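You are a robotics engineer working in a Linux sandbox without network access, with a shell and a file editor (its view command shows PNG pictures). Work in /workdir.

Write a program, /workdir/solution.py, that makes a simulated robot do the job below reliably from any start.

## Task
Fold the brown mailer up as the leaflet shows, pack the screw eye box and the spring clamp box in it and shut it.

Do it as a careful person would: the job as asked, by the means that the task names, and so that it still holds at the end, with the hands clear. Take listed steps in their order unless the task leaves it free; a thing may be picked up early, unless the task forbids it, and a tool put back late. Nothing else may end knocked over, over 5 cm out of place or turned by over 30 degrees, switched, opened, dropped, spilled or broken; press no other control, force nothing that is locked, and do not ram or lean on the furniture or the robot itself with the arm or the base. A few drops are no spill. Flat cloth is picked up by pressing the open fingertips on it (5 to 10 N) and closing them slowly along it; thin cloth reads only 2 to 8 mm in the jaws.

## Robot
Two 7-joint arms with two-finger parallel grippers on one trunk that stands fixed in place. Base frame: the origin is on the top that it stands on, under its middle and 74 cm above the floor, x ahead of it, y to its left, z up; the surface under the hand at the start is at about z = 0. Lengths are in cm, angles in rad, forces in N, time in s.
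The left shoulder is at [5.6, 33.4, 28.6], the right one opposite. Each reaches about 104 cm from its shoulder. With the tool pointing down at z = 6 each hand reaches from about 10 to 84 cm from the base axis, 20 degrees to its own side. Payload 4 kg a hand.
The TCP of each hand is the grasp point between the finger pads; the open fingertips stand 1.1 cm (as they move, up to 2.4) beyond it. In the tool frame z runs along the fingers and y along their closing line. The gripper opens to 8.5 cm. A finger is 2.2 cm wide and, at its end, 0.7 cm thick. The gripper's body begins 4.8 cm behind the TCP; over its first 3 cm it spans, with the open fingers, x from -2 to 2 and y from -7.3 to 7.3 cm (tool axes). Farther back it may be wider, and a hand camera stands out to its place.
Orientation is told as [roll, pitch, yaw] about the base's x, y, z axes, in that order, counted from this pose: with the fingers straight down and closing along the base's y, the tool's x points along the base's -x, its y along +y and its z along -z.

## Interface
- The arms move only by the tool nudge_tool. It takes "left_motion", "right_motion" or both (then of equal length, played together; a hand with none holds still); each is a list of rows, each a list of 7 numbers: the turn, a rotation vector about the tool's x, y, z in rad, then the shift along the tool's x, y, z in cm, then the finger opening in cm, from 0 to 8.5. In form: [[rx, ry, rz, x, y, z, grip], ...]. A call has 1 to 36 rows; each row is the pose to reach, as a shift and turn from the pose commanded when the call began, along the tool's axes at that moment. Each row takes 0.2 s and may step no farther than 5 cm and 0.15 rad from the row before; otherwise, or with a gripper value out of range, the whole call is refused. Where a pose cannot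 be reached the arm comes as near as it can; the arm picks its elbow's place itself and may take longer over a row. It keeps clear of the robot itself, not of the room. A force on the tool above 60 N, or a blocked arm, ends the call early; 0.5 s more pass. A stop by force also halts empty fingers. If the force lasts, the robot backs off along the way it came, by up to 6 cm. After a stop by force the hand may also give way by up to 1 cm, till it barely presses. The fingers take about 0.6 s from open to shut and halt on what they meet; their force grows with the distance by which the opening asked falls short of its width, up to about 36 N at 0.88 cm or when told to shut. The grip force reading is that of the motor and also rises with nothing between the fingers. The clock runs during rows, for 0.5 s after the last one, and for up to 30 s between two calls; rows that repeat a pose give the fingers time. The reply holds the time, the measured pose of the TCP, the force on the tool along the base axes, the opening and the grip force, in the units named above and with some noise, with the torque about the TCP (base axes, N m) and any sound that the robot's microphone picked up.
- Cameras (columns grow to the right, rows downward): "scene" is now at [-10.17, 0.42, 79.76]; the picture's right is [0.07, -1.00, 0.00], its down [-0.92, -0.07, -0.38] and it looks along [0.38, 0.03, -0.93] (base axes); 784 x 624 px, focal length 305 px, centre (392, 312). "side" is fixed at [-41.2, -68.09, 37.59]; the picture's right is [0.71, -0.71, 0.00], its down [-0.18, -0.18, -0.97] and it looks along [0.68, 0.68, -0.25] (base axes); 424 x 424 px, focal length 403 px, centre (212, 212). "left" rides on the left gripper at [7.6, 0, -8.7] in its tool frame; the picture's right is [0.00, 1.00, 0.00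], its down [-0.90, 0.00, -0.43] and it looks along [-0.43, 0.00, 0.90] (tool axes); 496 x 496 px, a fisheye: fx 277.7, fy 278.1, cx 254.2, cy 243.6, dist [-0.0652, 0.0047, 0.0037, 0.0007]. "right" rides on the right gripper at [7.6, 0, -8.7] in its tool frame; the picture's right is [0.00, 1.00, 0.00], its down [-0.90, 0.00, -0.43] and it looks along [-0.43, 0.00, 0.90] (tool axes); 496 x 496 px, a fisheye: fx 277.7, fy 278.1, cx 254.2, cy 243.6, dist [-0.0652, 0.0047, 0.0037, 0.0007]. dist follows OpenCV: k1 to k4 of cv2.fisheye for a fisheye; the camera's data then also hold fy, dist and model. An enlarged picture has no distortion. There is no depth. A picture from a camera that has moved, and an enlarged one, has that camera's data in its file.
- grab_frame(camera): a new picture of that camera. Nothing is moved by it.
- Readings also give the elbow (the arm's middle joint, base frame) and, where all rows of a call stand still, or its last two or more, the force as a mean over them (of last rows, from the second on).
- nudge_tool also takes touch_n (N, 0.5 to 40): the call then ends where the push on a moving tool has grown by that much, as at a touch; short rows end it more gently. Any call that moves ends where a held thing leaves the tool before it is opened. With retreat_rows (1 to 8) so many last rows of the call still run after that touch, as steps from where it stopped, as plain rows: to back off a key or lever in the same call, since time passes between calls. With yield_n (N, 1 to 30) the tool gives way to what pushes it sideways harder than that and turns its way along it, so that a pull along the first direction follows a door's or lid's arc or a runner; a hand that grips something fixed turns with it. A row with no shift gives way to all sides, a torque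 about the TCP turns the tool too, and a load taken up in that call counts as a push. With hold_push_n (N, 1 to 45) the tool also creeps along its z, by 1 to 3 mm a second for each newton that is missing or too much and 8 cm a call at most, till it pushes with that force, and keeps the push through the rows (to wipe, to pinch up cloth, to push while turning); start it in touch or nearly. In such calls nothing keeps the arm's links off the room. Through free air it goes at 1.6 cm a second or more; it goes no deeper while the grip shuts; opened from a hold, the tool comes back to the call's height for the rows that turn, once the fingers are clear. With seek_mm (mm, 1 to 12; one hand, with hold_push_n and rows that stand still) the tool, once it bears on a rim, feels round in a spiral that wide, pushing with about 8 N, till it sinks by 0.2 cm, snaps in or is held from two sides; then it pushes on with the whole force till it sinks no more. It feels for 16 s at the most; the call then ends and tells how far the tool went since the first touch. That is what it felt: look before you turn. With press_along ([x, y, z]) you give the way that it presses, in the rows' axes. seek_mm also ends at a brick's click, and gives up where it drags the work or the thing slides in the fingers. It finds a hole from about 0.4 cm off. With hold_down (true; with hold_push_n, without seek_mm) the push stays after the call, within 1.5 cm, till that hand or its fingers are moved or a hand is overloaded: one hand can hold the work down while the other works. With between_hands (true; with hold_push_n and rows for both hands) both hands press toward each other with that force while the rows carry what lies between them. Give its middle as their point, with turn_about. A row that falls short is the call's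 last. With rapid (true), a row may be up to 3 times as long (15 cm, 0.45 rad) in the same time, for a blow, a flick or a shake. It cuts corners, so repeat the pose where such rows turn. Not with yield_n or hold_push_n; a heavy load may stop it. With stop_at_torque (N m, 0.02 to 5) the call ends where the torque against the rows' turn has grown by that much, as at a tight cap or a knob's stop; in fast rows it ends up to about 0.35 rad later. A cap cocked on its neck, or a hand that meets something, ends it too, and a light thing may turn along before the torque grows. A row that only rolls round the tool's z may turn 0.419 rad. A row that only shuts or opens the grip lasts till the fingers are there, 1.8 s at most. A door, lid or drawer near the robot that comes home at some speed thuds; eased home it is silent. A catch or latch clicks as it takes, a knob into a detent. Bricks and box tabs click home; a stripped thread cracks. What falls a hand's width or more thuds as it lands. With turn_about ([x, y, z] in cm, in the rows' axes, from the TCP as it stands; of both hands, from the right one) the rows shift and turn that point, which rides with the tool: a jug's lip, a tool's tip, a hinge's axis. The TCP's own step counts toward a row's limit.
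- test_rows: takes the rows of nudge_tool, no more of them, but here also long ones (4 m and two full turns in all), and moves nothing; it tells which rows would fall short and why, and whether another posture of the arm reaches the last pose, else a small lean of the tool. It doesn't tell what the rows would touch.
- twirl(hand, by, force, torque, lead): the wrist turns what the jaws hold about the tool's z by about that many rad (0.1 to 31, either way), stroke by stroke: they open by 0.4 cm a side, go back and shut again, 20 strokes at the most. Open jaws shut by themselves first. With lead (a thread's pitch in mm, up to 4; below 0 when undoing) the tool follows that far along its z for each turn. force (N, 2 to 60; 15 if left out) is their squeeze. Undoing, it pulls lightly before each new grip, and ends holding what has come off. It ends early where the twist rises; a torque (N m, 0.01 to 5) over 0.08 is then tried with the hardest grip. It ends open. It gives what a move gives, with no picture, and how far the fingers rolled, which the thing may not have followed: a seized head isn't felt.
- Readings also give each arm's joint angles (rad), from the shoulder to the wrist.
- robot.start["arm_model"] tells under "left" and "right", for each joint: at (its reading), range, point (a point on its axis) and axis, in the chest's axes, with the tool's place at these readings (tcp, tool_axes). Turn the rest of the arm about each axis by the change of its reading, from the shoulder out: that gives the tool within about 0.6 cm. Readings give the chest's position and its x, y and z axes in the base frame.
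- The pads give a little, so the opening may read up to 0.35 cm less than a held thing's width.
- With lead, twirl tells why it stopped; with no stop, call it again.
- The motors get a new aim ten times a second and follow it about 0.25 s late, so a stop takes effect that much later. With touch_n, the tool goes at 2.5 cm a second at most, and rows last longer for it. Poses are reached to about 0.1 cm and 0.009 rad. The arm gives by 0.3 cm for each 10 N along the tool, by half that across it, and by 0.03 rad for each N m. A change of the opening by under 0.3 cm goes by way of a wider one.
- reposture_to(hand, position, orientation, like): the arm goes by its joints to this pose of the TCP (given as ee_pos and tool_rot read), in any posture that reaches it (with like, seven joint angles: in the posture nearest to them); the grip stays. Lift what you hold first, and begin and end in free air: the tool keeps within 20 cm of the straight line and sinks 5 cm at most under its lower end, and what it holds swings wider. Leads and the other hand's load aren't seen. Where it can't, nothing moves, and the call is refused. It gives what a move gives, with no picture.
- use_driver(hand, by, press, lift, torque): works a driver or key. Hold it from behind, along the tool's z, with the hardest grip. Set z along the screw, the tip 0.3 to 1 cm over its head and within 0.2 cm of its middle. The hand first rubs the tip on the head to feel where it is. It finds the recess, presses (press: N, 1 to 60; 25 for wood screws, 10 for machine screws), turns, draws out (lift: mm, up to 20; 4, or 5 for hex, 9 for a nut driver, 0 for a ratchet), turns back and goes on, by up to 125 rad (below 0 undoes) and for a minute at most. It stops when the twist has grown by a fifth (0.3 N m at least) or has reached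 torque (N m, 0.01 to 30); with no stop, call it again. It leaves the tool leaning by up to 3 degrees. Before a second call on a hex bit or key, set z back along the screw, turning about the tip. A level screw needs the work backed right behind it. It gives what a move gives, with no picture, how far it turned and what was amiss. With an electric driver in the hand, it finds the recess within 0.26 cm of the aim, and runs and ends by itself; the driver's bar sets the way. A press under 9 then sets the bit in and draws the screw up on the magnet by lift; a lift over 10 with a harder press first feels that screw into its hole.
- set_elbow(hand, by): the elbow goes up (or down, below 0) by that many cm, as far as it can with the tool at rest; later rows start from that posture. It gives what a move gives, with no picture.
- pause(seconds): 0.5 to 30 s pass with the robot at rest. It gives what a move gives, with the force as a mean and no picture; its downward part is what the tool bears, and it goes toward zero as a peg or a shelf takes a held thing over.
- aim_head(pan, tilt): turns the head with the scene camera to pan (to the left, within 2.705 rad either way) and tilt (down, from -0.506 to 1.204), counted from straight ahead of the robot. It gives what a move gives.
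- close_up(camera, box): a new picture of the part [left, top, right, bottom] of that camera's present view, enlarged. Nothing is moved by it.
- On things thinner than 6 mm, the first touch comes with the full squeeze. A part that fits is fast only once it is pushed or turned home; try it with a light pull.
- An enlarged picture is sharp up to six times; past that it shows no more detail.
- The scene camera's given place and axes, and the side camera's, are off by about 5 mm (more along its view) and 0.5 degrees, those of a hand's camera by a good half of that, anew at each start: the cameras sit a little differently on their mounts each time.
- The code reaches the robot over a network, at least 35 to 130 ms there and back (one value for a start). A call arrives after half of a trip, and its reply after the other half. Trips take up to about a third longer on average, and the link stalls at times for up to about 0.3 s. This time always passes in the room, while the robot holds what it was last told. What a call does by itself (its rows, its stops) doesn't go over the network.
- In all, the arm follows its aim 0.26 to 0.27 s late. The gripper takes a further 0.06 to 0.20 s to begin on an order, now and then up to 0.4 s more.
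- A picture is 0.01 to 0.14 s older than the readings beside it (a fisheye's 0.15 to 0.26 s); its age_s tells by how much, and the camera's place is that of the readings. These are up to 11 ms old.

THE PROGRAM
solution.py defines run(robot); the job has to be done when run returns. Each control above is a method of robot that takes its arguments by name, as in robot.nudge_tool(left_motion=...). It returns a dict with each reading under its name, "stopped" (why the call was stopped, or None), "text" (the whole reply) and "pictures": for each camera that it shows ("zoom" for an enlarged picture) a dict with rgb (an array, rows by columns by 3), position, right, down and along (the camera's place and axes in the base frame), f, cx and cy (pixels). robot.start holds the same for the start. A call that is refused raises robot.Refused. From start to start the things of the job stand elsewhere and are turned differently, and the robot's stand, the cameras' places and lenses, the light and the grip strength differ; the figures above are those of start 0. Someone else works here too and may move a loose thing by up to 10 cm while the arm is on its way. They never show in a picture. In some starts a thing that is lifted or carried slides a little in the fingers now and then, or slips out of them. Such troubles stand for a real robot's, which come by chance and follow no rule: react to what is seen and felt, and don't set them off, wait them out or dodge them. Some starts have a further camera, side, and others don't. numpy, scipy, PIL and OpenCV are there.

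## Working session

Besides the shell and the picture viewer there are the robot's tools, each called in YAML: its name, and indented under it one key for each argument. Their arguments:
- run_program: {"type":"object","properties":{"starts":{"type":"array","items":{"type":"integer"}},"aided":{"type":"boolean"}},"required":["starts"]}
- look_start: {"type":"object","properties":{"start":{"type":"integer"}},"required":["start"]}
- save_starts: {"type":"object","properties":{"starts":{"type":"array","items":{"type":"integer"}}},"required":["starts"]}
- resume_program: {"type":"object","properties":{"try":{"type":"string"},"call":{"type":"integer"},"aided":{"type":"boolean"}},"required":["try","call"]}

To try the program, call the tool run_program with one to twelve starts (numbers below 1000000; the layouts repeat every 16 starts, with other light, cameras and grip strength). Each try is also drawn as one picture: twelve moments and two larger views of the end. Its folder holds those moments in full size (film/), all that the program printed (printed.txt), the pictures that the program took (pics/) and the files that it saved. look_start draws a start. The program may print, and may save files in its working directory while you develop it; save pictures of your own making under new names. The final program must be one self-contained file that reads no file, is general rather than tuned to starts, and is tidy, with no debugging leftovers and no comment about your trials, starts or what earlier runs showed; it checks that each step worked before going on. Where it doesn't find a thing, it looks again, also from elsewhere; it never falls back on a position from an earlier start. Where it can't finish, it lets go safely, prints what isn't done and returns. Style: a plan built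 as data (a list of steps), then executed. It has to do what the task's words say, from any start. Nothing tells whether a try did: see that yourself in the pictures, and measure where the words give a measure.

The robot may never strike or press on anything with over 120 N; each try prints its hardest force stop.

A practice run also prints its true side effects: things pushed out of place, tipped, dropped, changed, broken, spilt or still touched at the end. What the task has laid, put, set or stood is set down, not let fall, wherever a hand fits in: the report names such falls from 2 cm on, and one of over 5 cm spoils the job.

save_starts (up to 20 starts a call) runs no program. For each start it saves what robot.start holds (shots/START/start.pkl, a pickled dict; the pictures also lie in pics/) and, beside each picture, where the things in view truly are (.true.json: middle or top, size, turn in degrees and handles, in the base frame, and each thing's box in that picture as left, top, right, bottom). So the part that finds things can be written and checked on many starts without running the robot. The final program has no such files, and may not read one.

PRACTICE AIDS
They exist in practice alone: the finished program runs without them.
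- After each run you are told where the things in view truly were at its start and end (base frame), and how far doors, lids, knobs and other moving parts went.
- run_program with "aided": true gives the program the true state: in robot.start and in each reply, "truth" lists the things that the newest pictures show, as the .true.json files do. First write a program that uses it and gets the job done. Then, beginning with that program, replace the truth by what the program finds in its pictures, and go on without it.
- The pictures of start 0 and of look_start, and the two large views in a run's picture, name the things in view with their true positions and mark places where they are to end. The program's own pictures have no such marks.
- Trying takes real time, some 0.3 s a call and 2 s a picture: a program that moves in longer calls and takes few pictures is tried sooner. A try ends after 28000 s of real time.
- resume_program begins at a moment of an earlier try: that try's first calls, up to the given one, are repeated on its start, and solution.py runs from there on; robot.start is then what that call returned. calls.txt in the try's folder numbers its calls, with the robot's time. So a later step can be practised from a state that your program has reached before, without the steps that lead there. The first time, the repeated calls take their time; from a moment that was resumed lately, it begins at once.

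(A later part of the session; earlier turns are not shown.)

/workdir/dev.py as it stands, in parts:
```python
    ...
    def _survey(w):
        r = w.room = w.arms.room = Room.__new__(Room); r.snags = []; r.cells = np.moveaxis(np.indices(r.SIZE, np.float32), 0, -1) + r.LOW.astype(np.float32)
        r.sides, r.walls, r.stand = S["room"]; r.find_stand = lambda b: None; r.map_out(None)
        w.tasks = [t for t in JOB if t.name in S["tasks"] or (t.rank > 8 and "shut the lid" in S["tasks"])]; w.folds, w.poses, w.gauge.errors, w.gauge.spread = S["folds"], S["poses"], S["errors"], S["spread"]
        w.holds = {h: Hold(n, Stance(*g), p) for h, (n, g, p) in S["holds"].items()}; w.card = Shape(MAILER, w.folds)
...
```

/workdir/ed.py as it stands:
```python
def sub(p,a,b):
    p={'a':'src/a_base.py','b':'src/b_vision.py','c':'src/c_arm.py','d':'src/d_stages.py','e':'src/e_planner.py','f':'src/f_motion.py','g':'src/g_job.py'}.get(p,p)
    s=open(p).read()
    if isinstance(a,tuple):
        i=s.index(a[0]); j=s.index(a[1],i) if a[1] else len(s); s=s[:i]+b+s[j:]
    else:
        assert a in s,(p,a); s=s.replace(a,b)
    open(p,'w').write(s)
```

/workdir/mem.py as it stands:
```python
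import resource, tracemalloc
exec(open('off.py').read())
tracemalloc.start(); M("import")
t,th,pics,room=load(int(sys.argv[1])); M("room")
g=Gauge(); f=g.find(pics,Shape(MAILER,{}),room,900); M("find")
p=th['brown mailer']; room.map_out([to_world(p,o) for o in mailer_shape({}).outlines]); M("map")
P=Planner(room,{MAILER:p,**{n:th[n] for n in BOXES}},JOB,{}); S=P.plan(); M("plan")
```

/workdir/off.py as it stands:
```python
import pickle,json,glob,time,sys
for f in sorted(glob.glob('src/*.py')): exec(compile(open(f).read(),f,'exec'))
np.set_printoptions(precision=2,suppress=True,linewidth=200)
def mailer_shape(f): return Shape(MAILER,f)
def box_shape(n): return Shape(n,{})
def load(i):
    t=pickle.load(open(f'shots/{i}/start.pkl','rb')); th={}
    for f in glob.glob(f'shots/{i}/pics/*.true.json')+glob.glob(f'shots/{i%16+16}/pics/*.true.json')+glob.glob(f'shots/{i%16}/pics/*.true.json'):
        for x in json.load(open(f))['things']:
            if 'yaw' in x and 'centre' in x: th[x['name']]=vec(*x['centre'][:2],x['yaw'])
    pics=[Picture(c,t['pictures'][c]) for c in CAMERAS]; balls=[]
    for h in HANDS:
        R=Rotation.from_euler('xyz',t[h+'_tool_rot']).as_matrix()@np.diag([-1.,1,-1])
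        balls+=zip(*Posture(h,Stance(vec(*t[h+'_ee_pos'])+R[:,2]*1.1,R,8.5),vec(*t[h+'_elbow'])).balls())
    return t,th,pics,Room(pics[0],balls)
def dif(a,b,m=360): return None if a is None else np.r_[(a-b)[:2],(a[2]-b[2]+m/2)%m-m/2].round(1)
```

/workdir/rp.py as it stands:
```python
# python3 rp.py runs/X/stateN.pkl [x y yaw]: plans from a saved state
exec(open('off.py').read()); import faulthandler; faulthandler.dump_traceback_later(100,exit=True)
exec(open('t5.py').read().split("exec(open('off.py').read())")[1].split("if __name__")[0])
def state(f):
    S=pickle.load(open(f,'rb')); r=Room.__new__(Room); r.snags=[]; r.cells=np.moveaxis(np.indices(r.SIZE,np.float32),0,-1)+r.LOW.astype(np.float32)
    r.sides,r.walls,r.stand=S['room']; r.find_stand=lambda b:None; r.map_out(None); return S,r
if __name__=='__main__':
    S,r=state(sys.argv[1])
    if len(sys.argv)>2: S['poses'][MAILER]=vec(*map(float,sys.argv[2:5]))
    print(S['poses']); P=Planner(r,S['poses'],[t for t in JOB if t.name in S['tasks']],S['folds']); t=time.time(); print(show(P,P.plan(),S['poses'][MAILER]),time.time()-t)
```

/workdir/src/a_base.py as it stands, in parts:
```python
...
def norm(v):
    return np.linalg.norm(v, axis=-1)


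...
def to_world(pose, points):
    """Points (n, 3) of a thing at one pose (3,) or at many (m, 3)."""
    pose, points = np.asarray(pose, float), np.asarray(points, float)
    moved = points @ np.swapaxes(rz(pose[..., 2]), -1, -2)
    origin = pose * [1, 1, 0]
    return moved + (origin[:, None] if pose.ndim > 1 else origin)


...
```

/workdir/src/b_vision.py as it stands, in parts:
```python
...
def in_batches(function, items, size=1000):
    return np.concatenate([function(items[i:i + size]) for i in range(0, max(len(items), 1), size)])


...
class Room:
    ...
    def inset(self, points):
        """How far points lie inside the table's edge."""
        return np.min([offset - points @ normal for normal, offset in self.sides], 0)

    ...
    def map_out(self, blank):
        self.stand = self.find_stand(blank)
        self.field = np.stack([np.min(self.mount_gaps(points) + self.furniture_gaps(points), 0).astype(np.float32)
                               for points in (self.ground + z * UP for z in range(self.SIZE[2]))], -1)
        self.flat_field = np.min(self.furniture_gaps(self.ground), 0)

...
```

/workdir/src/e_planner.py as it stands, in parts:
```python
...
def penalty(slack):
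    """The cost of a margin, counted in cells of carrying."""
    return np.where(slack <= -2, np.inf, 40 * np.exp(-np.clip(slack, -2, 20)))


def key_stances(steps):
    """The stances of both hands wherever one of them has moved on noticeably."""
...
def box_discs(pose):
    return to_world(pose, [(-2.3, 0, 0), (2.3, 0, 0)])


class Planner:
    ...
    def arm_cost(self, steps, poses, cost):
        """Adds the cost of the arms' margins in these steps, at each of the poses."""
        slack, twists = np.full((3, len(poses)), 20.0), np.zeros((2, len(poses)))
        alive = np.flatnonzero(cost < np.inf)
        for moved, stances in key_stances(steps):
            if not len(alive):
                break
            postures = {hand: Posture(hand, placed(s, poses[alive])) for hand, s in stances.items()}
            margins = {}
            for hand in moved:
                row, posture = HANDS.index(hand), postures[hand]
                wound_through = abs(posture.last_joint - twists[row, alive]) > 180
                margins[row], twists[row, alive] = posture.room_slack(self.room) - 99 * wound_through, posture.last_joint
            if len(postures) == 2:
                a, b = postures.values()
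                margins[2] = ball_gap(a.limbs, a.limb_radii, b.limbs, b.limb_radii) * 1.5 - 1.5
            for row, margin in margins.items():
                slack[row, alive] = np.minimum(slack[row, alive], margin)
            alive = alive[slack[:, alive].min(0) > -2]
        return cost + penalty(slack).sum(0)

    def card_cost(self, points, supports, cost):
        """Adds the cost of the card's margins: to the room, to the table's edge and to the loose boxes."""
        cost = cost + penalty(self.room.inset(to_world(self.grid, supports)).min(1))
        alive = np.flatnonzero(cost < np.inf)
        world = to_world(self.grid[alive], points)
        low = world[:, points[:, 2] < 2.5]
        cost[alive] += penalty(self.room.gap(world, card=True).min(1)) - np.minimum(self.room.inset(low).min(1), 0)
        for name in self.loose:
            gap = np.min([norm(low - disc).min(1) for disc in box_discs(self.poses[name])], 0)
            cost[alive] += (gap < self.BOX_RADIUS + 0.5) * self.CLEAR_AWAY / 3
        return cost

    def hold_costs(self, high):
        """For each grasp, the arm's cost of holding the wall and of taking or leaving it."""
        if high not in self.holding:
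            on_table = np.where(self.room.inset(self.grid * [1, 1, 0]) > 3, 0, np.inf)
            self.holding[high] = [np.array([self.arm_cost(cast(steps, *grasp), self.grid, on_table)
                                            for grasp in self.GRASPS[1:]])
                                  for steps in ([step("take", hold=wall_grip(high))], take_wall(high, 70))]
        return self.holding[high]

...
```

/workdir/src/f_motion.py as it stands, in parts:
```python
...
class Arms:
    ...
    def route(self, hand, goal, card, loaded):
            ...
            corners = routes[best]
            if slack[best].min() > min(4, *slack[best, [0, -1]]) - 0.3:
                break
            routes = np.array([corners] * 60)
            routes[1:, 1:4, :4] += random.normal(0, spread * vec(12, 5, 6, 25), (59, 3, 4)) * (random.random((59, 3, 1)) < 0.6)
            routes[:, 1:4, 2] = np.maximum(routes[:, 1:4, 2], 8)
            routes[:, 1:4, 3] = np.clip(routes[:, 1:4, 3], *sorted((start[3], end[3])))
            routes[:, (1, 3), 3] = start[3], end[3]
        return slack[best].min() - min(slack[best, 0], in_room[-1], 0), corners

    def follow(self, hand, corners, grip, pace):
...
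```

```bash
cd /workdir && python3 - <<'E'
from ed import sub
sub('e',('''        """Adds the cost of the card's margins''','''    def hold_costs'''),'''        """Adds the cost of the card's margins: to the room, to the table's edge and to the loose boxes."""
        def crowding(poses):
            world = to_world(poses, points)
            low = world[:, points[:, 2] < 2.5]
            total = penalty(self.room.gap(world, card=True).min(1)) - np.minimum(self.room.inset(low).min(1), 0)
            for name in self.loose:
                gap = np.min([norm(low - disc).min(1) for disc in box_discs(self.poses[name])], 0)
                total += (gap < self.BOX_RADIUS + 0.5) * self.CLEAR_AWAY / 3
            return total

        cost = cost + penalty(self.room.inset(to_world(self.grid, supports)).min(1))
        cost[cost < np.inf] += in_batches(crowding, self.grid[cost < np.inf])
        return cost

''')
sub('dev.py','''r.snags = []; r.cells = np.moveaxis(np.indices(r.SIZE, np.float32), 0, -1) + r.LOW.astype(np.float32)
        r.sides, r.walls, r.stand = S["room"]; r.find_stand = lambda b: None; r.map_out(None)''','''r.snags = []; r.ground = np.moveaxis(np.indices((*r.SIZE[:2], 1))[..., 0], 0, -1) + r.LOW
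        r.sides, r.walls, st = S["room"]; r.find_stand = lambda b: st[0] if isinstance(st, tuple) else st; r.map_out(None)''')
E
python3 mem.py 2; grep -n "cells\|\.stand\|find_stand" *.py | grep -v "^solution\|^close050" | cut -c1-220
```

```text
import rss peak 81 traced now/peak 0 0 rss now 81 0.5
room rss peak 108 traced now/peak 19 24 rss now 108 0.7
find rss peak 131 traced now/peak 19 42 rss now 131 1.4
map rss peak 131 traced now/peak 29 39 rss now 131 2.4
plan rss peak 364 traced now/peak 122 247 rss now 259 30.4
dev.py:55:                                 holds={h: (x.name, tuple(x.grip), x.pose) for h, x in w.holds.items()}, room=(w.room.sides, w.room.walls, w.room.stand)), open(f"state{r.n}.pkl", "wb"))
dev.py:77:        r.sides, r.walls, st = S["room"]; r.find_stand = lambda b: st[0] if isinstance(st, tuple) else st; r.map_out(None)
dev.py:80:    def _resume(w): _survey(w); w.stand_clear(); w.take_stock()
dry.py:47:        w.stand_clear(); print(i,'ok',w.arms.rows//5,'s',flush=True)
rp.py:5:    S=pickle.load(open(f,'rb')); r=Room.__new__(Room); r.snags=[]; r.cells=np.moveaxis(np.indices(r.SIZE,np.float32),0,-1)+r.LOW.astype(np.float32)
rp.py:6:    r.sides,r.walls,r.stand=S['room']; r.find_stand=lambda b:None; r.map_out(None); return S,r
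t3.py:4:    f=g.find(pics,sh,room,900); q=g.quality; p=f and f[0]; room.find_stand([to_world(p if f else th['brown mailer'],o) for o in sh.outlines])
t3.py:5:    L=th.get('leaflet'); L=None if L is None or room.stand is None else dif(room.stand[0],vec(*to_world(L,[[0,-9.65,0]])[0,:2],L[2]))
t3.py:7:    print(i,dif(p,th['brown mailer']),'%d/%d %.2f'%q,*[b and dif(b[0],th[n],180) for b,n in zip(B,BOXES)],'W',*[(round(heading(n)),round(o)) for n,o in room.walls],'S',L,room.stand and round(room.stand[1]))
x1.py:6:    r = Room.__new__(Room); r.snags = []; r.cells = np.moveaxis(np.indices(r.SIZE, np.float32), 0, -1) + r.LOW.astype(np.float32)
x1.py:7:    r.sides, r.walls, r.stand = S["room"]; r.find_stand = lambda b: None; r.map_out(None); return r
x1.py:15:        print(a,t,s.tip,g.min().round(1),i,to_local(room.stand[0],m[i]), "tip",to_local(room.stand[0],s.tip),room.gap(s.tip))
x4.py:3:    t,th,pics,room=load(i); sh=mailer_shape({}); S=room.find_stand([to_world(th['brown mailer'],o) for o in sh.outlines])
```

```bash
cd /workdir && python3 - <<'E'
from ed import sub
sub('e',('''        slack, twists = np.full((3, len(poses)), 20.0)''','''            if not len(alive):'''),'''        cost, keys = cost.copy(), list(key_stances(steps))
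        cost[cost < np.inf] += in_batches(lambda some: penalty(self.arm_slack(keys, some)).sum(0), poses[cost < np.inf], 8000)
        return cost

    def arm_slack(self, keys, poses):
        """The least margins of the left arm, of the right arm and between them."""
        slack, twists = np.full((3, len(poses)), 20.0), np.zeros((2, len(poses)))
        alive = np.arange(len(poses))
        for moved, stances in keys:
''')
sub('e','''        return cost + penalty(slack).sum(0)
''','''        return slack
''')
sub('rp.py','''r.cells=np.moveaxis(np.indices(r.SIZE,np.float32),0,-1)+r.LOW.astype(np.float32)
    r.sides,r.walls,r.stand=S['room']; r.find_stand=lambda b:None;''','''r.ground = np.moveaxis(np.indices((*r.SIZE[:2], 1))[..., 0], 0, -1) + r.LOW
    r.sides,r.walls,st=S['room']; r.find_stand=lambda b:st[0] if isinstance(st, tuple) else st;''')
E
python3 mem.py 2; time ./dr $(seq 0 15)
```

```text
import rss peak 81 traced now/peak 0 0 rss now 81 0.5
room rss peak 110 traced now/peak 19 24 rss now 110 0.7
find rss peak 131 traced now/peak 19 42 rss now 131 1.4
map rss peak 131 traced now/peak 29 39 rss now 131 2.4
plan rss peak 262 traced now/peak 122 166 rss now 242 33.5
1 326 inf 1.0 3.0 1.0 
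   tight right -1.5 [ -72.   35.   32. -108.    0.   -0.] [ 34.  35.   4. -93.  -3.   5.] 
 via [ -19.   27.   18. -100.   -2.    3.] 
 [9 9 9 9 9 9 9 9 9 9 9 9 9 9 9 9] 
 [5 5 5 5 5 5 5 5 5 4 5 5 5 5 4 5] 
 [ 9  9  9  9  9  9  9  9  9  9  9 -1 -1 -1 -1 -2] 
 [9 9 9 9 9 9 9 9 9 9 9 8 8 6 5 4]
1 ok 417.0 s
0 612 3.0 3.0 3.0 2.0 
   tight right -0.7 [ 42.  30.   4. -41.  -0.  12.] [ 62.  31.   4.  39. -12.  -2.] 
 via [52. 27.  8. -1. -6.  5.] 
 [7 7 8 8 8 7 6 5 5 6 8 9 9 8 8 7] 
 [4 5 5 5 5 4 5 5 5 5 4 5 5 5 5 5] 
 [ 7  7  7  7  7  6  7  7  7  4  2  0  0  0 -1 -1] 
 [4 5 6 8 8 8 8 8 8 8 8 8 8 7 5 4]
0 ok 600.0 s
2 330 8.0 8.0 5.0 1.0 
2 ok 478.0 s
3 419 0.0 inf 16.0 1.0 
3 ok 495.0 s
5 487 0.0 inf 2.0 0.0 
   tight right -1.3 [ 100.   46.   25. -140.    0.    0.] [  71.   57.   17. -170.    0.   -0.] 
 via [  86.   44.   21. -155.    0.    0.] 
 [4 4 4 4 4 3 3 2 2 1 0 0 0 0 0 0] 
 [4 4 4 4 4 3 3 2 2 1 0 0 0 0 0 0] 
 [ 9  9  9  9  9  9  9  8  8  4  1 -2 -2 -2 -2 -2] 
 [9 9 9 9 9 9 9 9 9 9 6 3 3 3 3 3]
5 ok 583.0 s
4 893 3.0 78.0 4.0 47.0 
   tight left -0.5 [48. 26.  4. -6. -8.  9.] [-18.  27.   4.  50.  -6.  10.] 
 via [15. 44.  8. 22. -7. 10.] 
 [3 3 4 4 4 9 9 9 9 9 9 5 5 5 4 4] 
 [3 3 4 4 4 5 5 4 4 5 5 5 5 4 4 4] 
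 [ 9  9  9  9  9  9  9  9  9  9  5 -1 -1 -1 -1 -1] 
 [4 5 6 8 8 8 9 9 9 9 8 8 8 6 5 4]
4 ok 647.0 s
6 555 243.0 3.0 21.0 176.0 
6 ok 20.0 s
7 376 13.0 1.0 6.0 1.0 
7 ok 421.0 s
8 415 inf 2.0 9.0 4.0 
8 ok 481.0 s
9 474 31.0 2.0 12.0 5.0 
9 ok 553.0 s
10 525 0.0 inf 3.0 1.0 
10 ok 546.0 s
11 542 154.0 3.0 3.0 2.0 
11 ok 509.0 s
12 640 7.0 4.0 59.0 2.0 
12 ok 550.0 s
13 493 inf 3.0 43.0 56.0 
13 ok 26.0 s
14 523 41.0 2.0 3.0 2.0 
14 ok 527.0 s
15 805 4.0 7.0 2.0 4.0 
15 ok 563.0 s
real	3m24.660s
user	6m26.465s
sys	0m10.329s
```

```bash
cd /workdir && ./mk 10 6 && cp -r src old/src_071 && cat sm
```

```text
22:41:38
#!/bin/bash
# ./sm RUN : troubles, stops and end state of every start of a run
for d in runs/$1_start*; do echo "== $d"; grep -a "TROUBLE\|MOVED\|END\|unseen\|Error\|REFUSED\|stopped" $d/log.txt | grep -v "left the tool\|as much as was asked" | cut -c1-${2:-170}; done
```

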